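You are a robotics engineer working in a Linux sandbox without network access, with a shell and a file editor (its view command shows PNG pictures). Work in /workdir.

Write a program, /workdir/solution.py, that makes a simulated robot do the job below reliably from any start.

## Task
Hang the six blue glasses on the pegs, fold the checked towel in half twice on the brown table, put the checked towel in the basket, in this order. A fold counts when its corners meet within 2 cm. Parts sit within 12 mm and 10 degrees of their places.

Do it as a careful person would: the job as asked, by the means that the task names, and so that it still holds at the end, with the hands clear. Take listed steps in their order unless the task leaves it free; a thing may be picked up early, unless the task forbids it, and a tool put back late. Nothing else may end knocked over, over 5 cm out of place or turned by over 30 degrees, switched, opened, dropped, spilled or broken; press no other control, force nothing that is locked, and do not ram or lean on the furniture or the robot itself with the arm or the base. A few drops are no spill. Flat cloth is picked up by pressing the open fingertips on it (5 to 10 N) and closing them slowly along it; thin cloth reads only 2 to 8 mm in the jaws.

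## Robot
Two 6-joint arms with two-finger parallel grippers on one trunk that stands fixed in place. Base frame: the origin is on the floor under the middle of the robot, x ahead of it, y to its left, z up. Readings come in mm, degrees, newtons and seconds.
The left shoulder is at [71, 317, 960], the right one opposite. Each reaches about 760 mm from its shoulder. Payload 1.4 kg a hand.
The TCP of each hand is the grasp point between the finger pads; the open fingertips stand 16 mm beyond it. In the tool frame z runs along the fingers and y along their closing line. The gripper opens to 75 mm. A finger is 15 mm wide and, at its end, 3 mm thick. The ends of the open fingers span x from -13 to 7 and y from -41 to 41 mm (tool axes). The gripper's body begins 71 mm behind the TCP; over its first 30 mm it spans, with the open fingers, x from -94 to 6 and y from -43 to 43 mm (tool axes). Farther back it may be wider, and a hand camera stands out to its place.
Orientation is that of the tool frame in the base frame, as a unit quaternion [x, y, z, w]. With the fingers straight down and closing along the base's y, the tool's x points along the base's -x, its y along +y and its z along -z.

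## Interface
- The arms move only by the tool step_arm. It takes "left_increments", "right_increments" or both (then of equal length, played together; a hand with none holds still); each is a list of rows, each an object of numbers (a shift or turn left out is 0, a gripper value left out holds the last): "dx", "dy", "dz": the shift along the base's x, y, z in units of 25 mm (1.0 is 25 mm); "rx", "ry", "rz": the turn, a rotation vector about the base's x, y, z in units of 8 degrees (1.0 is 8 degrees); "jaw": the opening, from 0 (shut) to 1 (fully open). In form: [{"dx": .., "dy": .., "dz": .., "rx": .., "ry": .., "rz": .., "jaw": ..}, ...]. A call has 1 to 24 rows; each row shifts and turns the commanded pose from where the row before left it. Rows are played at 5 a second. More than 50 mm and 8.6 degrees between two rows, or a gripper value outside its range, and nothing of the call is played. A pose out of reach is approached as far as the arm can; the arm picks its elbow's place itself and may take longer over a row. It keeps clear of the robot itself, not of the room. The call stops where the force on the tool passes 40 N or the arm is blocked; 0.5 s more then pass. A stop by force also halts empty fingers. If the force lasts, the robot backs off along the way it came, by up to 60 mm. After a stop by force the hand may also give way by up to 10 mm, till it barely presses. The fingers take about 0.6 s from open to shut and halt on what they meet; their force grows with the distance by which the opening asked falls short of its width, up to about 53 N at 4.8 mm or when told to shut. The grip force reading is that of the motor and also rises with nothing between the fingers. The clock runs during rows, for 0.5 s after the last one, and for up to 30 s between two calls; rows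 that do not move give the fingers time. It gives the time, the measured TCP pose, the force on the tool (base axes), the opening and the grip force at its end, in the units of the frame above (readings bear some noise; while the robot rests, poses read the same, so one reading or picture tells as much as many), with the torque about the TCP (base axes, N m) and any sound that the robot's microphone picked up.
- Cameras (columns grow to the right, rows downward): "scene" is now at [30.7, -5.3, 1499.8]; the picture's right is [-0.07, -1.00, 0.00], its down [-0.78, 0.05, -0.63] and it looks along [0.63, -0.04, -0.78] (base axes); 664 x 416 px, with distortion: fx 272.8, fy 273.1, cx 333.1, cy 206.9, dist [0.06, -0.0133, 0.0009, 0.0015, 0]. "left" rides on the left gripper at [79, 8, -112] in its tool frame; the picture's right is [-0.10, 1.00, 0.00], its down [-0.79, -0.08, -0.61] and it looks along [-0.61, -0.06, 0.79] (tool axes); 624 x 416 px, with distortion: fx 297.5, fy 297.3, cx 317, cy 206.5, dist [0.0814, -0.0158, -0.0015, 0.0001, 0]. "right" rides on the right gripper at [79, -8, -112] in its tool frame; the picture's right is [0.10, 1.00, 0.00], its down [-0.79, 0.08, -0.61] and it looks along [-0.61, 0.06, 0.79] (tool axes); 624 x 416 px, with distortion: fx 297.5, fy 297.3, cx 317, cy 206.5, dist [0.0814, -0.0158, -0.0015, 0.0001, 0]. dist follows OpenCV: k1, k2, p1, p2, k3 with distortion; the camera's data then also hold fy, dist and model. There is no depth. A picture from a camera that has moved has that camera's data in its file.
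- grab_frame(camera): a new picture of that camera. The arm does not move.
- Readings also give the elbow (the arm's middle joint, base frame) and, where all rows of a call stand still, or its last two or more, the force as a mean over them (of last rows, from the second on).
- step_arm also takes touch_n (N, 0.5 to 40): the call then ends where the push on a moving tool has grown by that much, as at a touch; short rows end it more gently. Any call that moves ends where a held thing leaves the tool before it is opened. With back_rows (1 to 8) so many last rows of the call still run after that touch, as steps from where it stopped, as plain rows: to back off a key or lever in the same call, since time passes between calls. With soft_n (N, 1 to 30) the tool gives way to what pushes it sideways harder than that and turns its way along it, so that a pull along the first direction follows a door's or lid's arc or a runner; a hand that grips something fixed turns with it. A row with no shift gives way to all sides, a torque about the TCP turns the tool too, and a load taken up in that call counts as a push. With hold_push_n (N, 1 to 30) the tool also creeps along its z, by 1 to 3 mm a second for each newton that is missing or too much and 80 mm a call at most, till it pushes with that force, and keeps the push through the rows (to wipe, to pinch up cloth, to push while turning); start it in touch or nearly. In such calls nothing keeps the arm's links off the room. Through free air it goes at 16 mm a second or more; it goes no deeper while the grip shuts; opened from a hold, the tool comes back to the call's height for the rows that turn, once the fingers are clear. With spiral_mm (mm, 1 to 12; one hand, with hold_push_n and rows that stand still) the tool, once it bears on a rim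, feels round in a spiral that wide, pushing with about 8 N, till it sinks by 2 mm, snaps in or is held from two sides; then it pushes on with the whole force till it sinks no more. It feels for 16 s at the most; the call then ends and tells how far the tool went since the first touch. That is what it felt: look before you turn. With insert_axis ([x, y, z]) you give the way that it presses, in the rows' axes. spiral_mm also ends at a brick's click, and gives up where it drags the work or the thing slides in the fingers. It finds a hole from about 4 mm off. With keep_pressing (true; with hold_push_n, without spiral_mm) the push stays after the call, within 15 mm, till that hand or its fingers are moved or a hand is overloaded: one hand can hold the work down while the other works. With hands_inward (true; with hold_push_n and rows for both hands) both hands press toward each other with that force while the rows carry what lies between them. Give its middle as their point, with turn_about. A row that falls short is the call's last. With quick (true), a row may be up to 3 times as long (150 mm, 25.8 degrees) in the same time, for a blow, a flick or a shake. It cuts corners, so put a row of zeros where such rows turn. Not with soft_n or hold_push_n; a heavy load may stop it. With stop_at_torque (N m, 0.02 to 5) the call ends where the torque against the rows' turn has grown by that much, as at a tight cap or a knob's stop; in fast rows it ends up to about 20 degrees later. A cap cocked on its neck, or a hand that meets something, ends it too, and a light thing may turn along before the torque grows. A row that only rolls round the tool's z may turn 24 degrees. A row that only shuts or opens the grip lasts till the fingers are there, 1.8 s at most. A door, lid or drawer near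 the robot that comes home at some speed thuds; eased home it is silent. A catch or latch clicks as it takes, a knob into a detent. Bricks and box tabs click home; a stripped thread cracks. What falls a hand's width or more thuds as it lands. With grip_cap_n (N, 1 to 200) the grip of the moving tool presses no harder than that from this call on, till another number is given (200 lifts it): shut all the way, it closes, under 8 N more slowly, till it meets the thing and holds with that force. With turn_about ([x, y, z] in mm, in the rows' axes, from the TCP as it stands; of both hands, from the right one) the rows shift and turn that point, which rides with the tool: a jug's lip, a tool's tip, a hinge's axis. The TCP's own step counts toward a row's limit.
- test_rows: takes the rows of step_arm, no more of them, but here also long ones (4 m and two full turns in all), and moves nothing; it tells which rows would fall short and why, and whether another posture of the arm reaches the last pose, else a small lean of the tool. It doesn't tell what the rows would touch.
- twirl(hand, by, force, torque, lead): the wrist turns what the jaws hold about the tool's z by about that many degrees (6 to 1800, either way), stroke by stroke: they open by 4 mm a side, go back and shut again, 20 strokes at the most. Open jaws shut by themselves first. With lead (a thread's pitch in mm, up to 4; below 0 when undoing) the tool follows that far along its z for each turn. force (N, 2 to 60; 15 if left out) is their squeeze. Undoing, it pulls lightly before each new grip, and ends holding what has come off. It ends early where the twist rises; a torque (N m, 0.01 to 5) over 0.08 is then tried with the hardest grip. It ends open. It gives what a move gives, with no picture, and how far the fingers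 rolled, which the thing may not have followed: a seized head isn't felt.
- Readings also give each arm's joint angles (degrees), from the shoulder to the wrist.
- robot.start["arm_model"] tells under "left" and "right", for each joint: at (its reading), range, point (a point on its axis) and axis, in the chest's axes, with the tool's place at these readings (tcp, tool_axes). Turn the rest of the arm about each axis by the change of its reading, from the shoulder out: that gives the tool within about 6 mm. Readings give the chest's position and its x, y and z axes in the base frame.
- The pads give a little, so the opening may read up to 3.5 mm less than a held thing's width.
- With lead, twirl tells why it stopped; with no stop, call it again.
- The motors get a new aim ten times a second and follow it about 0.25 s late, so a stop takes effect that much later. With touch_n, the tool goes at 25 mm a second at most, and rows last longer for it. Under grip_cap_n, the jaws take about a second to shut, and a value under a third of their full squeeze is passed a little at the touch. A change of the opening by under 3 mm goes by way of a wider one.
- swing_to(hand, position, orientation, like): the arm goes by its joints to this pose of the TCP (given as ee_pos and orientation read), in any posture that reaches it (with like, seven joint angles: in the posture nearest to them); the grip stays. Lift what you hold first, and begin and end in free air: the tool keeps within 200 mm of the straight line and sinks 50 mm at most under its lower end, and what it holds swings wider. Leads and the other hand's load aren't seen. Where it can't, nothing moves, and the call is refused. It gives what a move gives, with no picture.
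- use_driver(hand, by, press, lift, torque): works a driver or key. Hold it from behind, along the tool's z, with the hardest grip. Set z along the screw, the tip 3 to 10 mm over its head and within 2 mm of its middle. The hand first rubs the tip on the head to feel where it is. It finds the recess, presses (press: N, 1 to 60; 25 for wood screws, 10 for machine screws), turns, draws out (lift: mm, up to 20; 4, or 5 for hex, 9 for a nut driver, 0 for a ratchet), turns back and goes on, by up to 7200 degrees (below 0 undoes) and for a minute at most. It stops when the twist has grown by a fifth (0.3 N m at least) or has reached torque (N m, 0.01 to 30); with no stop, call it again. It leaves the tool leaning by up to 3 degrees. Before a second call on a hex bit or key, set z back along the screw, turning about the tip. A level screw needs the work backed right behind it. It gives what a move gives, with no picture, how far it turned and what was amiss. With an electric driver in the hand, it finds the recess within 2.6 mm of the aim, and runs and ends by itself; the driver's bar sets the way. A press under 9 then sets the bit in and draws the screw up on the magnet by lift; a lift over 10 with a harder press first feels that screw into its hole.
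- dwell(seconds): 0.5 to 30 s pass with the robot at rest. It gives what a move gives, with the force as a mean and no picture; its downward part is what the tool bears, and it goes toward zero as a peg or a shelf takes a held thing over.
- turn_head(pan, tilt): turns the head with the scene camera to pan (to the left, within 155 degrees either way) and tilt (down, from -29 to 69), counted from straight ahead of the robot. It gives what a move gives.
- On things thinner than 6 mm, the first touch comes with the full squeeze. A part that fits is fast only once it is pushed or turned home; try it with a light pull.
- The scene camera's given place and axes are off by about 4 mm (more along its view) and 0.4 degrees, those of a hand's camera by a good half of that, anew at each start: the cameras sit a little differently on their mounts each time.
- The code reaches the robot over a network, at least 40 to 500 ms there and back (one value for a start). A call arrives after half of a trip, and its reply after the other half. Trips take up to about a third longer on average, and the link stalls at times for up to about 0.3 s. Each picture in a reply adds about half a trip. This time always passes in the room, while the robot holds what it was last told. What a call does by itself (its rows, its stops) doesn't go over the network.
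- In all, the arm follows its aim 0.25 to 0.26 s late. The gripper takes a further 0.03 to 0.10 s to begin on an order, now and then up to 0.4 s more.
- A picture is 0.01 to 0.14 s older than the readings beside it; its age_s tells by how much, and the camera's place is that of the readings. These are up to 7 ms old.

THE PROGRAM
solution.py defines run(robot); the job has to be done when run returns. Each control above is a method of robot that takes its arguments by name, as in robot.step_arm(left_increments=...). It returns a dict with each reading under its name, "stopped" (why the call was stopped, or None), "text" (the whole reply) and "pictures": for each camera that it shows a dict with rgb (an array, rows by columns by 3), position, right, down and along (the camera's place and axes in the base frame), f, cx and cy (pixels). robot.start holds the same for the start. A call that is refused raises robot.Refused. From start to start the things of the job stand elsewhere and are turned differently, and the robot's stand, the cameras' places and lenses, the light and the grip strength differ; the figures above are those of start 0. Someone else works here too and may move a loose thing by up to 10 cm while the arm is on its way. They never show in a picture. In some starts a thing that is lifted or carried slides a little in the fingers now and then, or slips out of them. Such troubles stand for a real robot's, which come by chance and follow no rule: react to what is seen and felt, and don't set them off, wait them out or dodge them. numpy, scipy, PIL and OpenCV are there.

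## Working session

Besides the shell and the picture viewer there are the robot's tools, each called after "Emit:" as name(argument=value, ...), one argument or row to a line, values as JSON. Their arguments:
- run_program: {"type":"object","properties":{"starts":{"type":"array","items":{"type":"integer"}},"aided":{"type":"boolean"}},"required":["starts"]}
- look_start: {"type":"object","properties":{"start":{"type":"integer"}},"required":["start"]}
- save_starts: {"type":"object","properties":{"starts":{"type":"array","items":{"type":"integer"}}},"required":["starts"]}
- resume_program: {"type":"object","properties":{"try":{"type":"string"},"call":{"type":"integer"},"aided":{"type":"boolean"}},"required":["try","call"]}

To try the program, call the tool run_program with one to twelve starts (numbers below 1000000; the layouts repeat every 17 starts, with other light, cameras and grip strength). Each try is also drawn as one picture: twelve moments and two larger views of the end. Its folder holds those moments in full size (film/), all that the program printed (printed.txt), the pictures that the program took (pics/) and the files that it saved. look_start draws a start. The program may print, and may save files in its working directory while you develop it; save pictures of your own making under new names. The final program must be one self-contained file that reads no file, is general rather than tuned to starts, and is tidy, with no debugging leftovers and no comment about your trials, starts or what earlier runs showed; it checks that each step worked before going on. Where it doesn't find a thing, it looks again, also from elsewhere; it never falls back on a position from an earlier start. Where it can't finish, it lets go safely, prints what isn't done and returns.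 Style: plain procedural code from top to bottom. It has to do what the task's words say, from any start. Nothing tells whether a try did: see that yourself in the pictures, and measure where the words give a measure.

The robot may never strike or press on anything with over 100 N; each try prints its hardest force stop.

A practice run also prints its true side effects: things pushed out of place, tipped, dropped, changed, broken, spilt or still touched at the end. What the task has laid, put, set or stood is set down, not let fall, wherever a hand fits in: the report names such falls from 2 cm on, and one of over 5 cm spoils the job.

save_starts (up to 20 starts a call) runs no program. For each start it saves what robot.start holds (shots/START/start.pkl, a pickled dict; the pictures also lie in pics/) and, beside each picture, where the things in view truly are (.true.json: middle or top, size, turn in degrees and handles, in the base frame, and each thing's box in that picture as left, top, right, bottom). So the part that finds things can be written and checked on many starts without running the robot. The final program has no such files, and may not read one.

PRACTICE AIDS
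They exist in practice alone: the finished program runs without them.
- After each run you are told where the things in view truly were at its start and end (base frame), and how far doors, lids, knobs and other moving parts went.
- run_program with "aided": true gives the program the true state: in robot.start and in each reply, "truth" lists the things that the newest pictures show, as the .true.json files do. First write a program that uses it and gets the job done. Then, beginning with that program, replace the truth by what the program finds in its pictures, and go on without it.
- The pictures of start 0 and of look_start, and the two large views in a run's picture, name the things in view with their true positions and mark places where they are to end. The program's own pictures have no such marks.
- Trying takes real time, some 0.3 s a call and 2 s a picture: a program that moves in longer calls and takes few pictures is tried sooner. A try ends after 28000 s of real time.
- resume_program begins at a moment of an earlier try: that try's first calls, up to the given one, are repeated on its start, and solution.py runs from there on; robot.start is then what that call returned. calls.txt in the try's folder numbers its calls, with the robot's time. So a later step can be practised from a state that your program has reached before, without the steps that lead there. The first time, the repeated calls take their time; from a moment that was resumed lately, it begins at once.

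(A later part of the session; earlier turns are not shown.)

```bash
cd /workdir/dev; cat parts/p4_towel_see.py
```

```text
# ---------------------------------------------------------------- seeing the towel and what stands round it

LONG, SHORT = 376.0, 275.0                                  # the open towel
CHECK = 35.5                                                # the period of its pattern
BASKET, TRAY = (140.0, 130.0, 50.0), (90.0, 130.0, 10.0)    # half length, half width, height


def rim(place, size, z):
    """Points round a box that stands at (x, y, turn), at the height z."""
    steps = np.linspace(-1, 1, 21)
    ring = [(a, b, 0) for a in steps for b in steps if max(abs(a), abs(b)) == 1]
    return at(place, z) + (np.array(ring) * size) @ turn([0, 0, place[2]]).T


def box(place, size):
    return np.vstack([rim(place, size, TABLE), rim(place, size, TABLE + size[2])])


def find_box(view, layer, size, around, half):
    """The place (x, y, turn) of the box that shows in a layer, and its share of agreement."""
    layer = (layer * ~robot_mask(view)).astype(np.float32)
    grid = plan_grid(around, half, 5.0)
    cover = cv2.blur(from_above(view, layer, grid, TABLE + size[2] / 2), (int(size[1] / 2.8), int(size[0] / 2.8)))
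    xy = grid[np.unravel_index(cover.argmax(), cover.shape)]
    fits = [fit(view, layer, lambda x: [box(x, size)], np.r_[xy, angle], (25, 25, 15)) for angle in (0, 30, -30)]
    return max(fits, key=lambda found: layer[paint(view, [box(found[0], size)]) > 0].sum())


def find_basket(view):
    u, v, light = view["u"], view["v"], view["light"][..., 1]
    straw = np.clip(np.minimum.reduce([0.28 - u, -0.24 - v, u - v - 0.34]) / 0.06, -1, 1)
    straw = np.where(light > 0.5, straw, np.minimum(straw, 0))
    straw[grown(shrunk(v > -0.15, 1), 2) & (straw < 0)] = -0.15
    place, share = find_box(view, straw, BASKET, (480, -300), 330)
    dbg("basket", place, share)  #DBG
    if share < 0.4:
        raise Miss("the basket is not to be seen")
    return place


def find_tray(view):
    u, v = view["u"], view["v"]
    white = np.clip(np.minimum(0.2 - u, 0.5 - (u - v)) / 0.08, -1, 1)
    white[grown((u > 0.2) & (u + v > 0.2), 4)] = -0.15
    white[paint(view, [solid(foot, GLASS) for foot in pegs(bot.stands[-1])]) > 0] = 0
    place, share = find_box(view, white, TRAY, bot.tray[:2], 190)
    dbg("tray", place, share)  #DBG
    return place if share > 0.6 and place[0] > bot.edge + 30 else bot.tray


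def find_edge(view):
    """The x of the table's near edge."""
    grid = plan_grid((500, 50), 450, 3.0)[:, 50:250]
    known = from_above(view, robot_mask(view), grid, outside=1.0) < 0.01
    lit = (np.hypot(view["u"] - 0.4, view["v"] + 0.44) < 0.12) & (view["light"][..., 0] > 0.72)
    share = ((from_above(view, lit, grid) > 0.5) & known).sum(1) / np.maximum(known.sum(1), 40)
    return grid[np.argmax(ndi.minimum_filter1d(share, 15, origin=-7) > 0.2), 0, 0]


def choose_site(view):
    """The roomiest place for the open towel: the middle of its near hem, its heading and the gaps beside it."""
    bot.tray, bot.basket = find_tray(view), find_basket(view)
    beside = np.vstack([rim(bot.tray, TRAY, 0), stand_solids(bot.stands[-1])[0]]), rim(bot.basket, BASKET, 0)
    sites, near = [], max(bot.edge + 36, 308)
    for y, yaw in itertools.product(range(-150, 250, 4), range(-8, 9, 2)):
        hem, axes = np.array([near + LONG / 2 * abs(toward(yaw)[1]), y]), np.c_[toward(yaw), toward(yaw + 90)]
        gaps = [(np.abs((points[:, :2] - hem) @ axes - (SHORT / 2, 0)) - (SHORT / 2, LONG / 2)).max(axis=1).min()
                for points in beside]
        gap = min(gaps[0] - 12, gaps[1])
        sites.append((min(gap, 18) + min(gap, 50) / 5 - 1.2 * abs(yaw) - abs(y) / 20, hem, yaw, gaps))
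    _, hem, yaw, gaps = max(sites, key=lambda site: site[0])
    bot.site = SimpleNamespace(hem=hem, yaw=yaw, out=toward(yaw), left=toward(yaw + 90), gaps=gaps)
    dbg("site", bot.edge, hem, yaw, np.array(gaps))  #DBG


def on_site(out, left=0.0):
    return bot.site.hem + bot.site.out * out + bot.site.left * left


def towel_map(view, centre, half, cell, thick=0, z=TABLE + 2):
    """A towel this thick, seen from above: its mask, its pattern and the cells where it cannot be told."""
    grid = plan_grid(centre, half, cell)

    def mapped(layer, level=z, outside=0.0):
        return from_above(view, layer, grid, level, outside)

    def closed(mask, radius):
        return shrunk(grown(mask, radius / cell), radius / cell)

    u, v, light = view["u"], view["v"], view["light"][..., 1]
    other = (v - u > 0.25) & (v > 0.05)
    yellow = u - v - np.interp(light, (0.8, 1.05), (0.58, 0.36))
    cloth = np.where(other, -0.3, np.clip(np.maximum.reduce([(v + 0.22) * 2, -yellow, u - 0.6]), -0.3, 0.3))
    stand = stand_solids(bot.stands[-1]) + [solid(foot, GLASS) for foot in pegs(bot.stands[-1])]
    hidden, robot = grown(mapped(paint(view, stand)) > 0.5, 7 / cell) | (grid[..., 0] < bot.edge + 2), robot_mask(view)
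    for level in {z, z + thick}:
        hidden |= mapped(robot, level, 1.0) > 0.01
    cloth = (mapped(cloth) > 0) & (mapped(cloth, z + thick) > 0) & ~hidden
    red = (mapped((u > 0.24) & ((v > -0.19) | (u > 0.55)) & (u + v > 0.1)) > 0.5) & ~hidden
    pale = (mapped((u < 0.12) & (yellow < -0.06) & ~other) > 0.5) & ~hidden
    red &= ~grown(shrunk(red, 24 / cell), 32 / cell) & grown(pale, 16 / cell)
    pink = (mapped((u > 0.1) & (u + v > 0.1)) > 0.5) & cloth
    cloth &= ~grown(mapped(paint(view, [box(bot.tray, TRAY)])) > 0.5, 10 / cell) | closed(pink, 16)
    cloth = closed(cloth & grown(red, 48 / cell), 3)
    cloth = grown(shrunk(ndi.binary_fill_holes(cloth), 2 / cell), 2 / cell)
    return SimpleNamespace(grid=grid, cell=cell, mask=biggest(cloth, red), unknown=hidden,
                           dye=mapped(u, z + thick / 2))


def outline(towel):
    """The towel's outline in steps of 1 mm, and where it is truly seen."""
    contours = cv2.findContours(towel.mask.astype(np.uint8), cv2.RETR_EXTERNAL, cv2.CHAIN_APPROX_NONE)[0]
    if not contours or len(contours[0]) * towel.cell < 80:
        return np.zeros((0, 2)), np.zeros(0, bool)
    cells = contours[0][:, 0, ::-1]
    doubtful = grown(np.pad(towel.unknown[1:-1, 1:-1], 1, constant_values=True), 4 / towel.cell)
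    line = ndi.gaussian_filter1d(map_point(towel.grid, cells), 1.5 / towel.cell, axis=0, mode="wrap")
    along = np.r_[0, np.cumsum(np.linalg.norm(np.diff(line, axis=0), axis=1))]
    steps = np.arange(along[-1])
    return (np.array([np.interp(steps, along, column) for column in line.T]).T,
            np.interp(steps, along, doubtful[tuple(cells.T)]) == 0)


def fit_line(points):
    """A point and the direction of the line through points, and how far they stray from it."""
    middle = points.mean(0)
    _, spread, axes = np.linalg.svd(points - middle, full_matrices=False)
    return middle, axes[0] * np.sign(axes[0] @ (points[-1] - points[0])), spread[1] / len(points) ** 0.5


def tips(towel, span=40):
    """The pointed places of the towel's outline."""
    line, seen = outline(towel)
    if len(line) < 3 * span:
        return []
    before, after = np.roll(line, span // 2, 0) - line, np.roll(line, -span // 2, 0) - line
    turning = np.sign(cv2.contourArea(line.astype(np.float32), True))
    opening = (turning * (np.arctan2(*before.T[::-1]) - np.arctan2(*after.T[::-1]))) % (2 * np.pi)
    found = []
    for i in np.flatnonzero((opening == ndi.minimum_filter1d(opening, span, mode="wrap")) & (opening < 2.6)):
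        if not seen.take(range(i - span * 3 // 4, i + span * 3 // 4), mode="wrap").all():
            continue
        (a, da, stray_a), (b, db, stray_b) = (
            fit_line(line.take(i + way * np.arange(7, span), 0, mode="wrap")) for way in (-1, 1))
        angle = np.degrees(np.arccos(np.clip(da @ db, -1, 1)))
        tip = SimpleNamespace(at=line[i], inward=unit(unit(a - line[i]) + unit(b - line[i])), angle=angle,
                              edges=(da, db), stray=max(stray_a, stray_b), blunt=20.0)
        if 25 < angle < 150:
            meeting = a + da * np.linalg.solve(np.c_[da, -db], b - a)[0]
            tip.blunt = dist(meeting, line[i])
            if tip.blunt < 8:
                tip.at = meeting
        found.append(tip)
    return found


def on_map(towel, layer, points):
    return ndi.map_coordinates(layer, np.moveaxis((points - towel.grid[0, 0]) / towel.cell, -1, 0), order=1, mode="nearest")


def frame_of(towel):
    """The least rectangle round the towel, and the share of the open towel's area that it covers."""
    cells = np.argwhere(towel.mask).astype(np.float32)
    if len(cells) * towel.cell ** 2 < 3000:
        raise Miss("the towel is not to be seen")
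    corners = map_point(towel.grid, cv2.boxPoints(cv2.minAreaRect(cells)))
    short, long = sorted((corners[1] - corners[0], corners[2] - corners[1]), key=np.linalg.norm)
    frame = SimpleNamespace(middle=corners.mean(0), long=np.linalg.norm(long), short=np.linalg.norm(short),
                            along=unit(long) * (1 if long[1] > 0 else -1), corners=corners,
                            area=len(cells) * towel.cell ** 2 / (LONG * SHORT))
    frame.across = np.array([frame.along[1], -frame.along[0]])
    frame.filled = frame.area * LONG * SHORT / (frame.long * frame.short)
    return frame


def on_end(end, out, inward):
    return end.corner + end.out * out + end.inward * inward


def stripes(towel, middle, across):
    """The red stripes round middle that cross about this direction: their normal, and a point on one."""
    away = towel.grid[::2, ::2] - middle
    weight = np.exp(-(away ** 2).sum(2) / (2 * 26 ** 2)) * shrunk(towel.mask, 7 / towel.cell)[::2, ::2]
    used = weight > 0.03
    if used.sum() < 200:
        raise Miss("the towel is not where it was")
    dye, weight = towel.dye[::2, ::2][used], weight[used]
    normals = toward(heading(across) + np.arange(-16, 16.1, 0.5)).T
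    waves = (dye - np.average(dye, weights=weight)) * weight @ np.exp(2j * np.pi * away[used] @ normals.T / CHECK)
    best = np.abs(waves).argmax()
    return normals[best], middle + normals[best] * np.angle(waves[best]) * CHECK / (2 * np.pi)


def edge_level(points, level, first, last):
    """The first coordinate of the edge that runs near this level, where the second is from first to last."""
    on_edge = points[(np.abs(points[:, 0] - level) < 32) & (points[:, 1] > first) & (points[:, 1] < last), 0]
    if len(on_edge) < 0.4 * (last - first):
        raise Miss("an edge of the towel is not to be seen")
    return np.median(on_edge)


def end_near(towel, guess):
    """An end of the towel: its near corner, the ways from there out along the end and inward along the near edge.

    Also its outline in these two directions, how far the stripes lie inside it and how much of the corner is missing."""
    normals, marks = zip(*[stripes(towel, on_end(guess, 52, 58), way) for way in (guess.out, guess.inward)])
    normals, (line, seen) = np.array(normals).T, outline(towel)
    ways, corner = np.linalg.inv(normals), guess.corner
    for first, last in ((40, 110), (22, 70)):
        points = (line[seen] - corner) @ normals
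        corner = corner + np.array([edge_level(points[:, ::way], 0, first, last) for way in (1, -1)]) @ ways
    return SimpleNamespace(corner=corner, out=unit(ways[0]), inward=unit(ways[1]), line=(line[seen] - corner) @ normals,
                           margins=np.diag((marks - corner) @ normals), ear=np.linalg.norm(line - corner, axis=1).min())


def ends_of(towel, hands=HANDS):
    """The left and the right end of a towel that lies square before the robot."""
    frame = frame_of(towel)
    along = max(frame.along, frame.across, -frame.across, key=lambda way: way[1])
    out = np.array([along[1], -along[0]])
    half = np.abs((frame.corners - frame.middle) @ np.c_[along, out]).max(axis=0)
    return {hand: end_near(towel, SimpleNamespace(corner=frame.middle + SIDES[hand] * along * half[0] - out * half[1],
                                                  inward=-SIDES[hand] * along, out=out)) for hand in hands}
```

```bash
cd /workdir/dev; cat parts/p5_towel_hold.py
```

```text
# ---------------------------------------------------------------- taking hold of the towel

PRESS, RUB = 7.0, 4.5                           # newtons on the fingertips while they pinch, and while they slide cloth
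THICK = (0, 7, 15)                              # of the towel, folded so many times
OPENING = 44.0                                  # of the fingers before a pinch
FINGER_MIDDLE = np.array([-6.0, 0.0, 0.0])      # middle of the fingers' ends, from the fingertips


def scene_map(view):
    return towel_map(view, on_site(150, -70), 450, 1.5, THICK[bot.folds])


def see_towel():
    """The towel in a new picture of the scene camera, with the hands out of the way."""
    park()
    view = look("scene")
    choose_site(view)
    score(f"state{bot.folds}")  #DBG
    return scene_map(view)


def in_box(points, place, size, slack=0.0):
    """Whether all points lie within the box that stands at (x, y, turn)."""
    inside = (points - place[:2]) @ np.c_[toward(place[2]), toward(place[2] + 90)]
    return bool((np.abs(inside) < np.add(size[:2], slack)).all())


def finger_room(pose, opening):
    """The gap between a hand and the hung glasses, the rims of basket and tray, and the table."""
    posts = [(*foot[:2], 28, PLATE + 95) for foot in pegs(bot.stands[-1])]
    posts += [(x, y, 3, z) for place, size in ((bot.basket, BASKET), (bot.tray, TRAY))
              for x, y, z in rim(place, size, TABLE + size[2])]
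    return hand_gap(pose, opening, posts)


def finger_pose(point, z, R):
    return at(point, z) - R @ FINGER_MIDDLE * (1, 1, 0), R


def carried(hand, point, height, R):
    return leaned(hand, *finger_pose(point, TABLE + height, R))


def backed(pose):
    return pose[0] - 90 * pose[1][:, 2], pose[1]


def can_pinch(hand, point, R, opening):
    pose = finger_pose(point, TABLE, R)
    return (not in_box(point, bot.tray, TRAY) and reaches(hand, pose) and reaches(hand, backed(pose))
            and finger_room(pose, opening) > 0)


def pinch_ways(hand, point, closing, opening=OPENING, askew=90):
    """Ways to pinch at point, as (cost, axes); the jaws should close along the given line."""
    ways = []
    for angle in range(0, 360, 15):
        azimuth = heading(closing) - 90 + angle
        yaw = wrap(azimuth - bearing(hand, point))
        if abs(yaw) > 112 or abs(wrap(angle, 180)) > askew:
            continue
        for tilts in ((0, 5, 10, 15, -8, -15), (22, 30), (38, 45, 50)):
            tilt = next((tilt for tilt in tilts if can_pinch(hand, point, tool(azimuth, tilt), opening)), None)
            if tilt is not None:
                cost = (wrap(angle, 180) / 50) ** 2 + (tilt / 45) ** 2 + (yaw / 130) ** 2
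                ways.append((cost, tool(azimuth, tilt)))
    return sorted(ways, key=lambda way: way[0])


def clear_poses(points, ways):
    """Poses of the hands at their points that keep the arms clear of each other, cheapest first."""
    for chosen in sorted(itertools.product(*ways.values()), key=lambda chosen: sum(way[0] for way in chosen))[:150]:
        poses = {hand: finger_pose(points[hand], TABLE, R) for hand, (_, R) in zip(ways, chosen)}
        if clearance(poses) > 24 and clearance({hand: backed(pose) for hand, pose in poses.items()}) > 20:
            yield poses


def poses_at(points, closings, opening, askew):
    """The best poses of the hands at their points, with the jaws closing about along the given lines."""
    for limit in (0, 15, askew):
        ways = {hand: pinch_ways(hand, point, closings[hand], opening, limit) for hand, point in points.items()}
        for poses in clear_poses(points, ways):
            return poses
    dbg("NOROOM", points, {hand: len(way) for hand, way in ways.items()}, bot.tray, bot.basket)  #DBG
    raise Miss("there is no room for the hands")


def move_through(*stages, **options):
    travel({hand: [stage[hand] for stage in stages] for hand in stages[0]}, **options)


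def lifted(poses, by):
    return {hand: raised(pose, by) for hand, pose in poses.items()}


def aims(hands):
    return {hand: bot.arm[hand].aim for hand in hands}


def azimuth_of(hand, pose):
    """How far a hand is turned about the vertical, counted the way round that its wrist can go."""
    ahead = bearing(hand, pose[0])
    return ahead + wrap(heading(pose[1][:, 1]) - 90 - ahead)


def come_over(poses, opening, rest=0):
    routes = {}
    for hand, pose in poses.items():
        (p, R), now = backed(pose), bot.arm[hand].aim
        turned = turn([0, 0, (azimuth_of(hand, now) - azimuth_of(hand, (p, R))) / 3]) @ R
        routes[hand] = [leaned(hand, at(p, 890) if now[0][2] > 935 else (now[0] + 2 * p) / 3, turned), (p, R)]
    travel(routes, step=44, jaws={hand: opening for hand in poses}, rest=rest)


def slide(shifts, press, opening=None, rows=8):
    """Shift the hands along the table; the fingers may open or close meanwhile."""
    shares = np.r_[np.arange(1, rows + 1) / rows, 1]
    paths = {hand: [(p + at(shifts[hand], 0) * share, R @ turn([0, 0, 0.1 * (row % 2)])) for row, share in enumerate(shares)]
             for hand, (p, R) in aims(shifts).items()}
    jaws = {hand: np.clip(width(hand) + (opening - width(hand)) * shares, 0, FULL_JAW)
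            for hand in shifts if opening is not None}
    follow(paths, push={hand: -UP * press for hand in shifts}, jaws=jaws)


def drag(shifts, press):
    """Slide the fingertips by these shifts. Friction holds the soft arms back, so their aim leads for the while."""
    lags = {hand: lag(hand)[:2] for hand in shifts}
    goals = {hand: where(hand)[0][:2] + shift for hand, shift in shifts.items()}
    for lead in (8, 0, 0):
        to_go = {hand: goal - where(hand)[0][:2] for hand, goal in goals.items()}
        to_go = {hand: way + unit(way) * lead for hand, way in to_go.items() if way @ unit(shifts[hand]) > 2.5}
        if to_go:
            slide(to_go, press, rows=2 + int(max(map(np.linalg.norm, to_go.values())) / 6))
    dbg("DRAG", shifts, "left", {hand: goal - where(hand)[0][:2] for hand, goal in goals.items()}, "lead", {hand: lags[hand] - lag(hand)[:2] for hand in goals})  #DBG
    slide({hand: 0.8 * (lag(hand)[:2] - lags[hand]) for hand in shifts}, press, rows=2)


def bear_down(poses, press):
    move_through(lifted(poses, 45), lifted(poses, 16), step=20, rest=2)
    settle(poses, within=3.5, tries=1)
    if any(lag(hand)[2] > 9 for hand in poses):
        raise Miss("the fingers met something above the table")
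    move_through(poses, step=6)
    follow({hand: [pose] * 3 for hand, pose in poses.items()}, push={hand: -UP * press for hand in poses})


def rub(points, *strokes):
    """Put the shut fingertips down on the cloth, and slide them by one stroke after the other."""
    poses = poses_at(points, strokes[0], 0, 90)
    come_over(poses, 0)
    bear_down(poses, RUB)
    for shifts in strokes:
        drag(shifts, RUB)
    move_through(lifted(aims(poses), 36), step=18)


def pinch(poses, shifts=None, press=PRESS):
    """Press the open fingertips on the cloth, close them slowly and lift it a little."""
    bear_down(poses, press)
    slide(shifts or {hand: np.zeros(2) for hand in poses}, press, opening=0)
    follow({hand: [raised(pose, by) for by in (0, 0, 3, 8, 16, 24, 24)] for hand, pose in aims(poses).items()})
    dbg("PINCH", {hand: width(hand) for hand in poses})  #DBG
    check_hold(poses)


def holds(hand):
    return 0.5 < width(hand) < 25


def check_hold(hands):
    if not all(map(holds, hands)):
        raise Miss("the towel is not in the fingers")


def withdraw(hands):
    """Take the open fingers up off the cloth."""
    move_through(lifted(aims(hands), 36), {hand: leaned(hand, *raised(pose, 90)) for hand, pose in aims(hands).items()},
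                 step=18)


def let_go(hands, opening=OPENING):
    set_jaws({hand: opening for hand in hands}, rows=4)
    withdraw(hands)


def abreast(out, height, span, axes):
    """Poses of the hands side by side, span apart, over the site; no nearer than the arms can fold.

    A narrow span keeps toward the robot's middle, where both hands can reach."""
    room = np.clip((LONG - 60 - span) * 0.8, 0, 55)
    left = np.clip(-bot.site.hem[1], -room, room)
    for more in (0, 20, 40, 60, 80):
        poses = {hand: carried(hand, on_site(out + more, left + SIDES[hand] * span / 2), height, R) for hand, R in axes.items()}
        if out + more > 40 or (clearance(poses) > 14 and all(reaches(hand, pose) for hand, pose in poses.items())):
            break
    return poses


def make_room():
    """Where the towel would not fit between tray and basket, ease the empty tray aside by a finger's width or two."""
    view = look("scene")
    bot.edge = find_edge(view)
    choose_site(view)
    by, aside = min(50 - sum(bot.site.gaps), 28), toward(wrap(bot.tray[2], 180) + 90)
    start = bot.tray[:2] - aside * (TRAY[1] + 28)
    ways = pinch_ways("left", start, toward(bot.tray[2]), 70, 0)
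    if by > 12 and ways:
        pose = finger_pose(start, TABLE + 3, ways[0][1])
        dbg("PUSH TRAY", by, heading(pose[1][:, 1]) - 90)  #DBG
        come_over({"left": pose}, 70)
        go("left", raised(pose, 20), step=20, rest=1)
        go("left", pose, step=6, rest=1)
        drag({"left": aside * (by + 18)}, 0)
        go("left", pose, raised(pose, 40), step=15)


# ---------------------------------------------------------------- spreading the towel

RUN_UP = 75.0                   # how far a towel is dragged while it is laid out, which rolls out tucked hems
HANG, HANG_OUT = 385.0, 50.0    # how high and how far out on the site the towel hangs freely
HEM_DEPTH = 17.0                # how far inside a hem the fingers pinch


def place_near(towel, point, across, aside):
    """Where to pinch near a point of the outline; the fingers close across the edge, or along a narrow tip."""
    place = SimpleNamespace(depth=7, on_hem=True, edge=point, inward=across, pointed=True)
    for tip in tips(towel):
        if dist(tip.at, point) < 14 and abs(tip.angle - 90) < 20 and tip.blunt < 10:
            inward, hem = sorted(tip.edges, key=lambda edge: -edge @ across)
            if inward @ across > 0.8 and hem @ aside < 0:
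                place.at, place.inward = tip.at + (31 + bot.set_back) * inward + HEM_DEPTH * hem, inward
                return place
    near = towel.mask & (np.linalg.norm(towel.grid - point, axis=2) < 55)
    inward = unit(towel.grid[near].mean(0) - point)
    angle = 360 * near.sum() * towel.cell ** 2 / (np.pi * 55 ** 2)
    place.at, place.pointed = point + inward * np.interp(angle, (90, 150), (35, 27)) + across * bot.set_back, angle < 105
    place.inward = across if angle > 70 and inward @ across > 0.5 else inward
    return place


def edge_pairs(towel):
    """The ends of the towel's straightest edges. The edge that trailed when it was laid is a hem, and comes first."""
    frame, line = frame_of(towel), outline(towel)[0]
    lengthwise = abs(frame.along @ bot.site.out) > 0.85 and frame.long > 315 and frame.filled > 0.83
    angles = np.arange(-180, 180, 3)
    depths = toward(bot.site.yaw + angles).T @ line.T
    merits = np.exp((depths.min(1)[:, None] - depths) / 25).sum(1)
    merits *= np.maximum(1 - ((np.abs(angles) - 90 * lengthwise) / 100) ** 2, 0.1)
    best = np.flatnonzero(merits == ndi.maximum_filter1d(merits, 17, mode="wrap"))
    for angle in angles[best[np.argsort(-merits[best])]]:
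        across, along = toward(bot.site.yaw + angle), toward(bot.site.yaw + angle + 90)
        a, b = (line[(line @ (side * along - across)).argmax()] for side in (1, -1))
        if dist(a, b) > 185:
            yield [place_near(towel, a, across, along), place_near(towel, b, across, -along)]


def outer_places(towel):
    """The tips and the outermost places of the outline."""
    line = outline(towel)[0]
    found = [(tip.at, tip.inward, tip.angle < 100) for tip in tips(towel)]
    for angle in heading(frame_of(towel).along) + np.array([0, 180, 45, 135, 225, 315, 90, 270]):
        point = line[(line @ toward(angle)).argmax()]
        if all(dist(point, other[0]) > 25 for other in found):
            found.append((point, -toward(angle), False))
    return [SimpleNamespace(at=point + inward * (38 if pointed else 18), inward=inward, on_hem=False, edge=point,
                            pointed=pointed, depth=4 if pointed else -2) for point, inward, pointed in found]


def outer_pairs(towel):
    pairs = [pair for pair in itertools.combinations(outer_places(towel), 2) if dist(pair[0].at, pair[1].at) > 120]
    return sorted(pairs, key=lambda pair: -dist(pair[0].edge, pair[1].edge))[:5]


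def pinch_shifts(places, poses):
    """How the hands shift while they pinch a hem, so that the part of it between them stays put."""
    shifts = {}
    for hand, place in places.items():
        closing, toward_other = unit(poses[hand][1][:2, 1]), unit(sum(p[:2] - poses[hand][0][:2] for p, _ in poses.values()))
        shifts[hand] = closing * (closing @ toward_other) * OPENING / 2 * place.on_hem
    return shifts


def feasible(poses):
    return clearance(poses) > 18 and all(reaches(hand, pose) and finger_room(pose, 0) > 6 for hand, pose in poses.items())


def can_lay(span, axes):
    return all(feasible(abreast(*place, span, axes)) for place in ((-RUN_UP, SHORT), (150, 100), (SHORT - 30, 25)))


def plan_lift(places, poses):
    """Stages that take both hands from the table to hang side by side, and the axes they carry with; or None."""
    shifts = pinch_shifts(places, poses)
    poses = {hand: (p + at(shifts.get(hand, (0, 0)), 0), R) for hand, (p, R) in poses.items()}
    if clearance(poses) < 20:
        return None
    a, b = (poses[hand][0] for hand in HANDS)
    span = max(dist(a, b) - 8, 0 if all(place.on_hem for place in places.values()) else 185)
    swing, start = wrap(bot.site.yaw + 90 - heading(a - b)), (a + b) / 2
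    twists = {hand: np.clip(azimuth_of(hand, pose) + swing - bot.site.yaw, -90, 90) for hand, pose in poses.items()}
    for kept, lean in itertools.product((1, 0.5, 0), (0, 14, 28)):
        axes = {hand: turn(at(bot.site.out, 0) * -SIDES[hand] * lean) @ tool(bot.site.yaw + twists[hand] * kept, 0)
                for hand in HANDS}
        if not can_lay(span, axes):
            continue
        end = sum(p for p, _ in abreast(HANG_OUT, HANG, span, axes).values()) / 2
        for rises in ((0.12, 0.35, 0.6, 0.8, 1), (0.07, 0.1, 0.2, 0.5, 1)):
            stages = []
            for share, rise in zip((0, 0.25, 0.5, 0.75, 1), rises):
                middle = start + (end - start) * (share, share, rise)
                half = at(toward(heading(a - b) + swing * share), 0) * span / 2
                stages.append({hand: leaned(hand, middle + SIDES[hand] * half, blend(poses[hand], (end, axes[hand]), share)[1])
                               for hand in HANDS})
            if all(map(feasible, stages)):
                dbg("lift: span", span, "swing", swing, "twists", np.round(list(twists.values())), "kept", kept, "lean", lean)  #DBG
                return SimpleNamespace(places=places, stages=stages, axes=axes, span=span)
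    return None


def choose_pair(towel, skip):
    """The hands' poses at two places to lift the towel by, and the way up; None if no pair will do."""
    pairs = (list(edge_pairs(towel))[:4] if frame_of(towel).area > 0.3 else []) + outer_pairs(towel)
    for pair in pairs[skip:]:
        pair = sorted(pair, key=lambda place: -place.at[1])
        for places in [pair, pair[::-1]] if pair[0].at[1] - pair[1].at[1] < 90 else [pair]:
            places = dict(zip(HANDS, places))
            ways = {hand: pinch_ways(hand, place.at, place.inward)[:18] for hand, place in places.items()}
            for poses in itertools.islice(clear_poses({hand: place.at for hand, place in places.items()}, ways), 4):
                plan = plan_lift(places, poses)
                if plan:
                    dbg("chosen", {hand: (place.at, place.pointed, place.on_hem) for hand, place in places.items()})  #DBG
                    return poses, plan
    return None


def trailing_place(towel, hand):
    """Where to pinch the corner that trails behind a hand which has laid the towel out."""
    line = outline(towel)[0]
    if not len(line):
        raise Miss("the towel is not to be seen")
    point = line[(line @ (0.6 * SIDES[hand] * bot.site.left - bot.site.out)).argmax()]
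    chord = unit(bot.arm[hand].aim[0][:2] - point)
    return place_near(towel, point, SIDES[hand] * np.array([chord[1], -chord[0]]), -chord)


def choose_next(hand, place):
    """While this hand holds on and the other takes the place: the poses of both and the way up, or None.

    The holding hand may turn, and go aside round that place, to make room."""
    (p, R), other, holds_on = bot.arm[hand].aim, OTHER[hand], []
    for aside, spin in itertools.product((0, 12, 24, 36), (0, 45, -45, 90, -90)):
        point = at(place.at, p[2] + aside) + turn([0, 0, SIDES[hand] * aside]) @ at(p[:2] - place.at, 0) * (1 - aside / 600)
        azimuth = azimuth_of(hand, (p, R)) + spin
        pose = leaned(hand, point, tool(azimuth, 0))
        if abs(azimuth - bearing(hand, point)) < 115 and reaches(hand, pose) and finger_room(pose, 0) > 8:
            holds_on.append((aside / 40 + abs(spin) / 250, pose, inverse(hand, pose)[0]))
    takes = []
    for cost, axes in pinch_ways(other, place.at, place.inward)[:20]:
        pose = finger_pose(place.at, TABLE, axes)
        takes.append((cost, pose, [inverse(other, stage)[0] for stage in (pose, raised(pose, 45), backed(pose))]))
    clear = ({hand: held, other: taken} for (_, held, q), (_, taken, stages) in
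             sorted(itertools.product(holds_on, takes), key=lambda two: two[0][0] + two[1][0])
             if all(arms_gap({hand: q, other: stage}) > 23 for stage in stages))
    for poses in itertools.islice(clear, 8):
        plan = plan_lift({other: place}, poses)
        if plan:
            dbg("held moves", poses[hand][0] - p)  #DBG
            return poses, plan
    return None


def change_hands(hands, trailing):
    """Keep hold with the first of these hands that allows it, and get ready to take the corner that trails behind it."""
    for hand in hands:
        chosen = choose_next(hand, trailing[hand])
        if chosen:
            let_go([OTHER[hand]])
            go(hand, chosen[0][hand], step=20, rest=2)
            chosen = choose_next(hand, trailing_place(scene_map(look("scene")), hand))
            if not chosen:
                raise Miss("the next corner is out of reach")
            go(hand, chosen[0][hand], step=20)
            return chosen
    return None


def pinch_middle(towel, place, closing):
    """Where to put the fingers, near the chosen place, so that both bear on the cloth."""
    cloth = towel.mask | (towel.unknown & ((towel.grid - place.at) @ place.inward > 5))
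    depth = (ndi.distance_transform_edt(cloth) - ndi.distance_transform_edt(~cloth)) * towel.cell
    middles = plan_grid(place.at, 40, 2.0).reshape(-1, 2)
    offsets = middles - place.at
    cost = np.linalg.norm(offsets, axis=1) + 0.6 * offsets @ place.inward
    for side, edge in itertools.product((-1, 1), (-5, 5)):
        fingers = middles + side * closing * (OPENING / 2 + 2) + edge * np.array([closing[1], -closing[0]])
        cost += 2 * np.maximum(place.depth - on_map(towel, depth, fingers), 0) + 2 * np.maximum(bot.edge + 14 - fingers[:, 0], 0)
    dbg("middle", place.at, middles[cost.argmin()] - place.at, "cost", cost.min())  #DBG
    if cost.min() > 90:
        raise Miss("the towel is not where it was")
    return middles[cost.argmin()]


def take_hold(places, poses):
    """Pinch the chosen places, after a look from close by."""
    come_over({hand: poses[hand] for hand in places}, OPENING, rest=2)
    exact = {}
    for hand, place in places.items():
        p, R = poses[hand]
        towel = towel_map(look(hand), p[:2], 130, 1.0, THICK[bot.folds])
        exact[hand] = finger_pose(pinch_middle(towel, place, unit(R[:2, 1])), TABLE, R)
        dbg("TRY", hand, "askew", wrap(heading(R[:, 1]) - heading(place.inward), 180), "tilt", np.degrees(np.arccos(min(1, -R[2, 2]))))  #DBG
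        if finger_room(exact[hand], OPENING) < -3:
            raise Miss("there is no room for the hand")
    pinch(exact, pinch_shifts(places, poses))
    bot.folds = bot.set_back = 0


def stretch(span, axes):
    """Part the hands till the towel between them is taut. Gives their span."""
    first, taut = span, False
    while span < 400 and not taut:
        span += 28
        move_through(abreast(HANG_OUT, HANG, span, axes), step=10, rest=2)
        check_hold(HANDS)
        gap = dist(*(pose[0] for pose in aims(HANDS).values())) - dist(where("left")[0], where("right")[0])
        dbg("stretch", span, gap)  #DBG
        taut = gap > 11
    spans = np.arange(min(span - gap - 6, LONG - 20), first, -15) if taut else []
    return next((span for span in spans if can_lay(span, axes)), first)


def hanging_length(span, axes):
    """Let the end of the hanging towel down on the table, and see how much of it comes to lie there."""
    out, height = HANG_OUT + 175, 210
    move_through(abreast(out, height, span, axes), step=30, rest=2)
    line = outline(towel_map(look("scene"), on_site(150), 300, 2.0))[0]
    if not len(line):
        raise Miss("the towel is not to be seen")
    length = np.clip(height + out - ((line - bot.site.hem) @ bot.site.out).min(), 150, 400)
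    dbg("LENGTH", length)  #DBG
    move_through(abreast(HANG_OUT, length + 40, span, axes), step=36)
    return length


def lay_out(length, span, axes):
    """Lay the hanging towel out away from the robot. What finds no room piles up at the far end."""
    far = min(length - 5, min(bot.edge + 410, 660) - bot.site.hem[0])
    move_through(abreast(-RUN_UP, length + 25, span, axes), step=30, rest=2)
    move_through(abreast(0.3 * length + 45, 0.7 * length, span, axes),
                 abreast(far - 25, max(60, 1.05 * length + 80 - 1.15 * far), span, axes),
                 abreast(far, 22, span, axes), step=22, rest=2)
    check_hold(HANDS)


def lay_out_by_one(hand):
    """Lay the towel out from side to side, toward the hand's own side."""
    p, R = bot.arm[hand].aim
    go(hand, leaned(hand, at(p, max(p[2], 900)), R), *[
        leaned(hand, at(on_site(out, SIDES[hand] * left), TABLE + height), tool(bot.site.yaw, 0))
        for out, left, height in ((40, -40, 390), (70, -130, 350), (110, 20, 200), (120, 165, 24))], step=26, rest=1)
    let_go([hand])


def lift_by_one(towel):
    """Lift the towel by any place that a hand can get at, and lay it out."""
    for place in bot.dice.permutation(outer_places(towel)):
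        for hand in HANDS if place.at[1] > 0 else HANDS[::-1]:
            for _, R in pinch_ways(hand, place.at, place.inward):
                take_hold({hand: place}, {hand: finger_pose(place.at, TABLE, R)})
                return lay_out_by_one(hand)
    raise Trouble("the towel is out of reach")


def spread(towel, skip):
    """Lift the towel and lay it out. Till it hangs by a long hem, one hand holds on and the other takes the next corner."""
    chosen = choose_pair(towel, skip)
    if not chosen:
        return lift_by_one(towel)
    pointed = {}
    for lifts in range(5):
        poses, plan = chosen
        take_hold(plan.places, poses)
        pointed.update({hand: place.pointed for hand, place in plan.places.items()})
        move_through(*plan.stages, step=28, rest=2)
        span = stretch(plan.span, plan.axes)
        dbg_holds("HANGS", span)  #DBG
        by_corners = all(pointed.values()) and span > LONG - 50
        lay_out(SHORT - 22 if by_corners else hanging_length(span, plan.axes), span, plan.axes)
        towel = scene_map(look("scene"))
        trailing = {hand: trailing_place(towel, hand) for hand in HANDS}
        hem = dist(*(place.edge for place in trailing.values()))
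        dbg("WALK", lifts, "span", span, "hem", hem, "held", pointed, {hand: (place.edge, place.pointed) for hand, place in trailing.items()})  #DBG
        if lifts == 4 or (span > LONG - 90 and -35 < hem - LONG < 20):
            break
        merits = {hand: 2 * pointed[hand] + trailing[hand].pointed + (hand in plan.places) / 2
                  - dist(trailing[hand].at, bot.arm[OTHER[hand]].points[0, :2]) / 1000 for hand in HANDS}
        dbg("NEXT", merits)  #DBG
        chosen = change_hands(sorted(HANDS, key=merits.get, reverse=True), trailing)
        if not chosen:
            break
    sweep = dbg_pick("final sweep", 0, 50)  #DBG
    set_jaws({hand: 30 for hand in HANDS}, rows=4)
    swept = {hand: leaned(hand, p + at(bot.site.out, 0) * sweep - UP * 10, R) for hand, (p, R) in aims(HANDS).items()}
    if sweep and all(reaches(hand, pose) and finger_room(pose, 30) > 0 for hand, pose in swept.items()):
        move_through(lifted(aims(HANDS), -10), swept, step=8)
    withdraw(HANDS)


def recover():
    """After a miss: lay down what a hand still holds, and clear the table."""
    try:
        carrying = [hand for hand in HANDS if holds(hand) and where(hand)[0][2] > TABLE + 60]
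        for hand in carrying[:1]:
            set_jaws({OTHER[hand]: OPENING})
            park([OTHER[hand]])
            bot.folds = bot.set_back = 0
            lay_out_by_one(hand)
    except Miss:
        pass
    try:
        set_jaws({hand: OPENING for hand in HANDS}, rows=5)
        withdraw([hand for hand in HANDS if where(hand)[0][2] < 860] or HANDS)
    except Miss:
        pass
    park()
```

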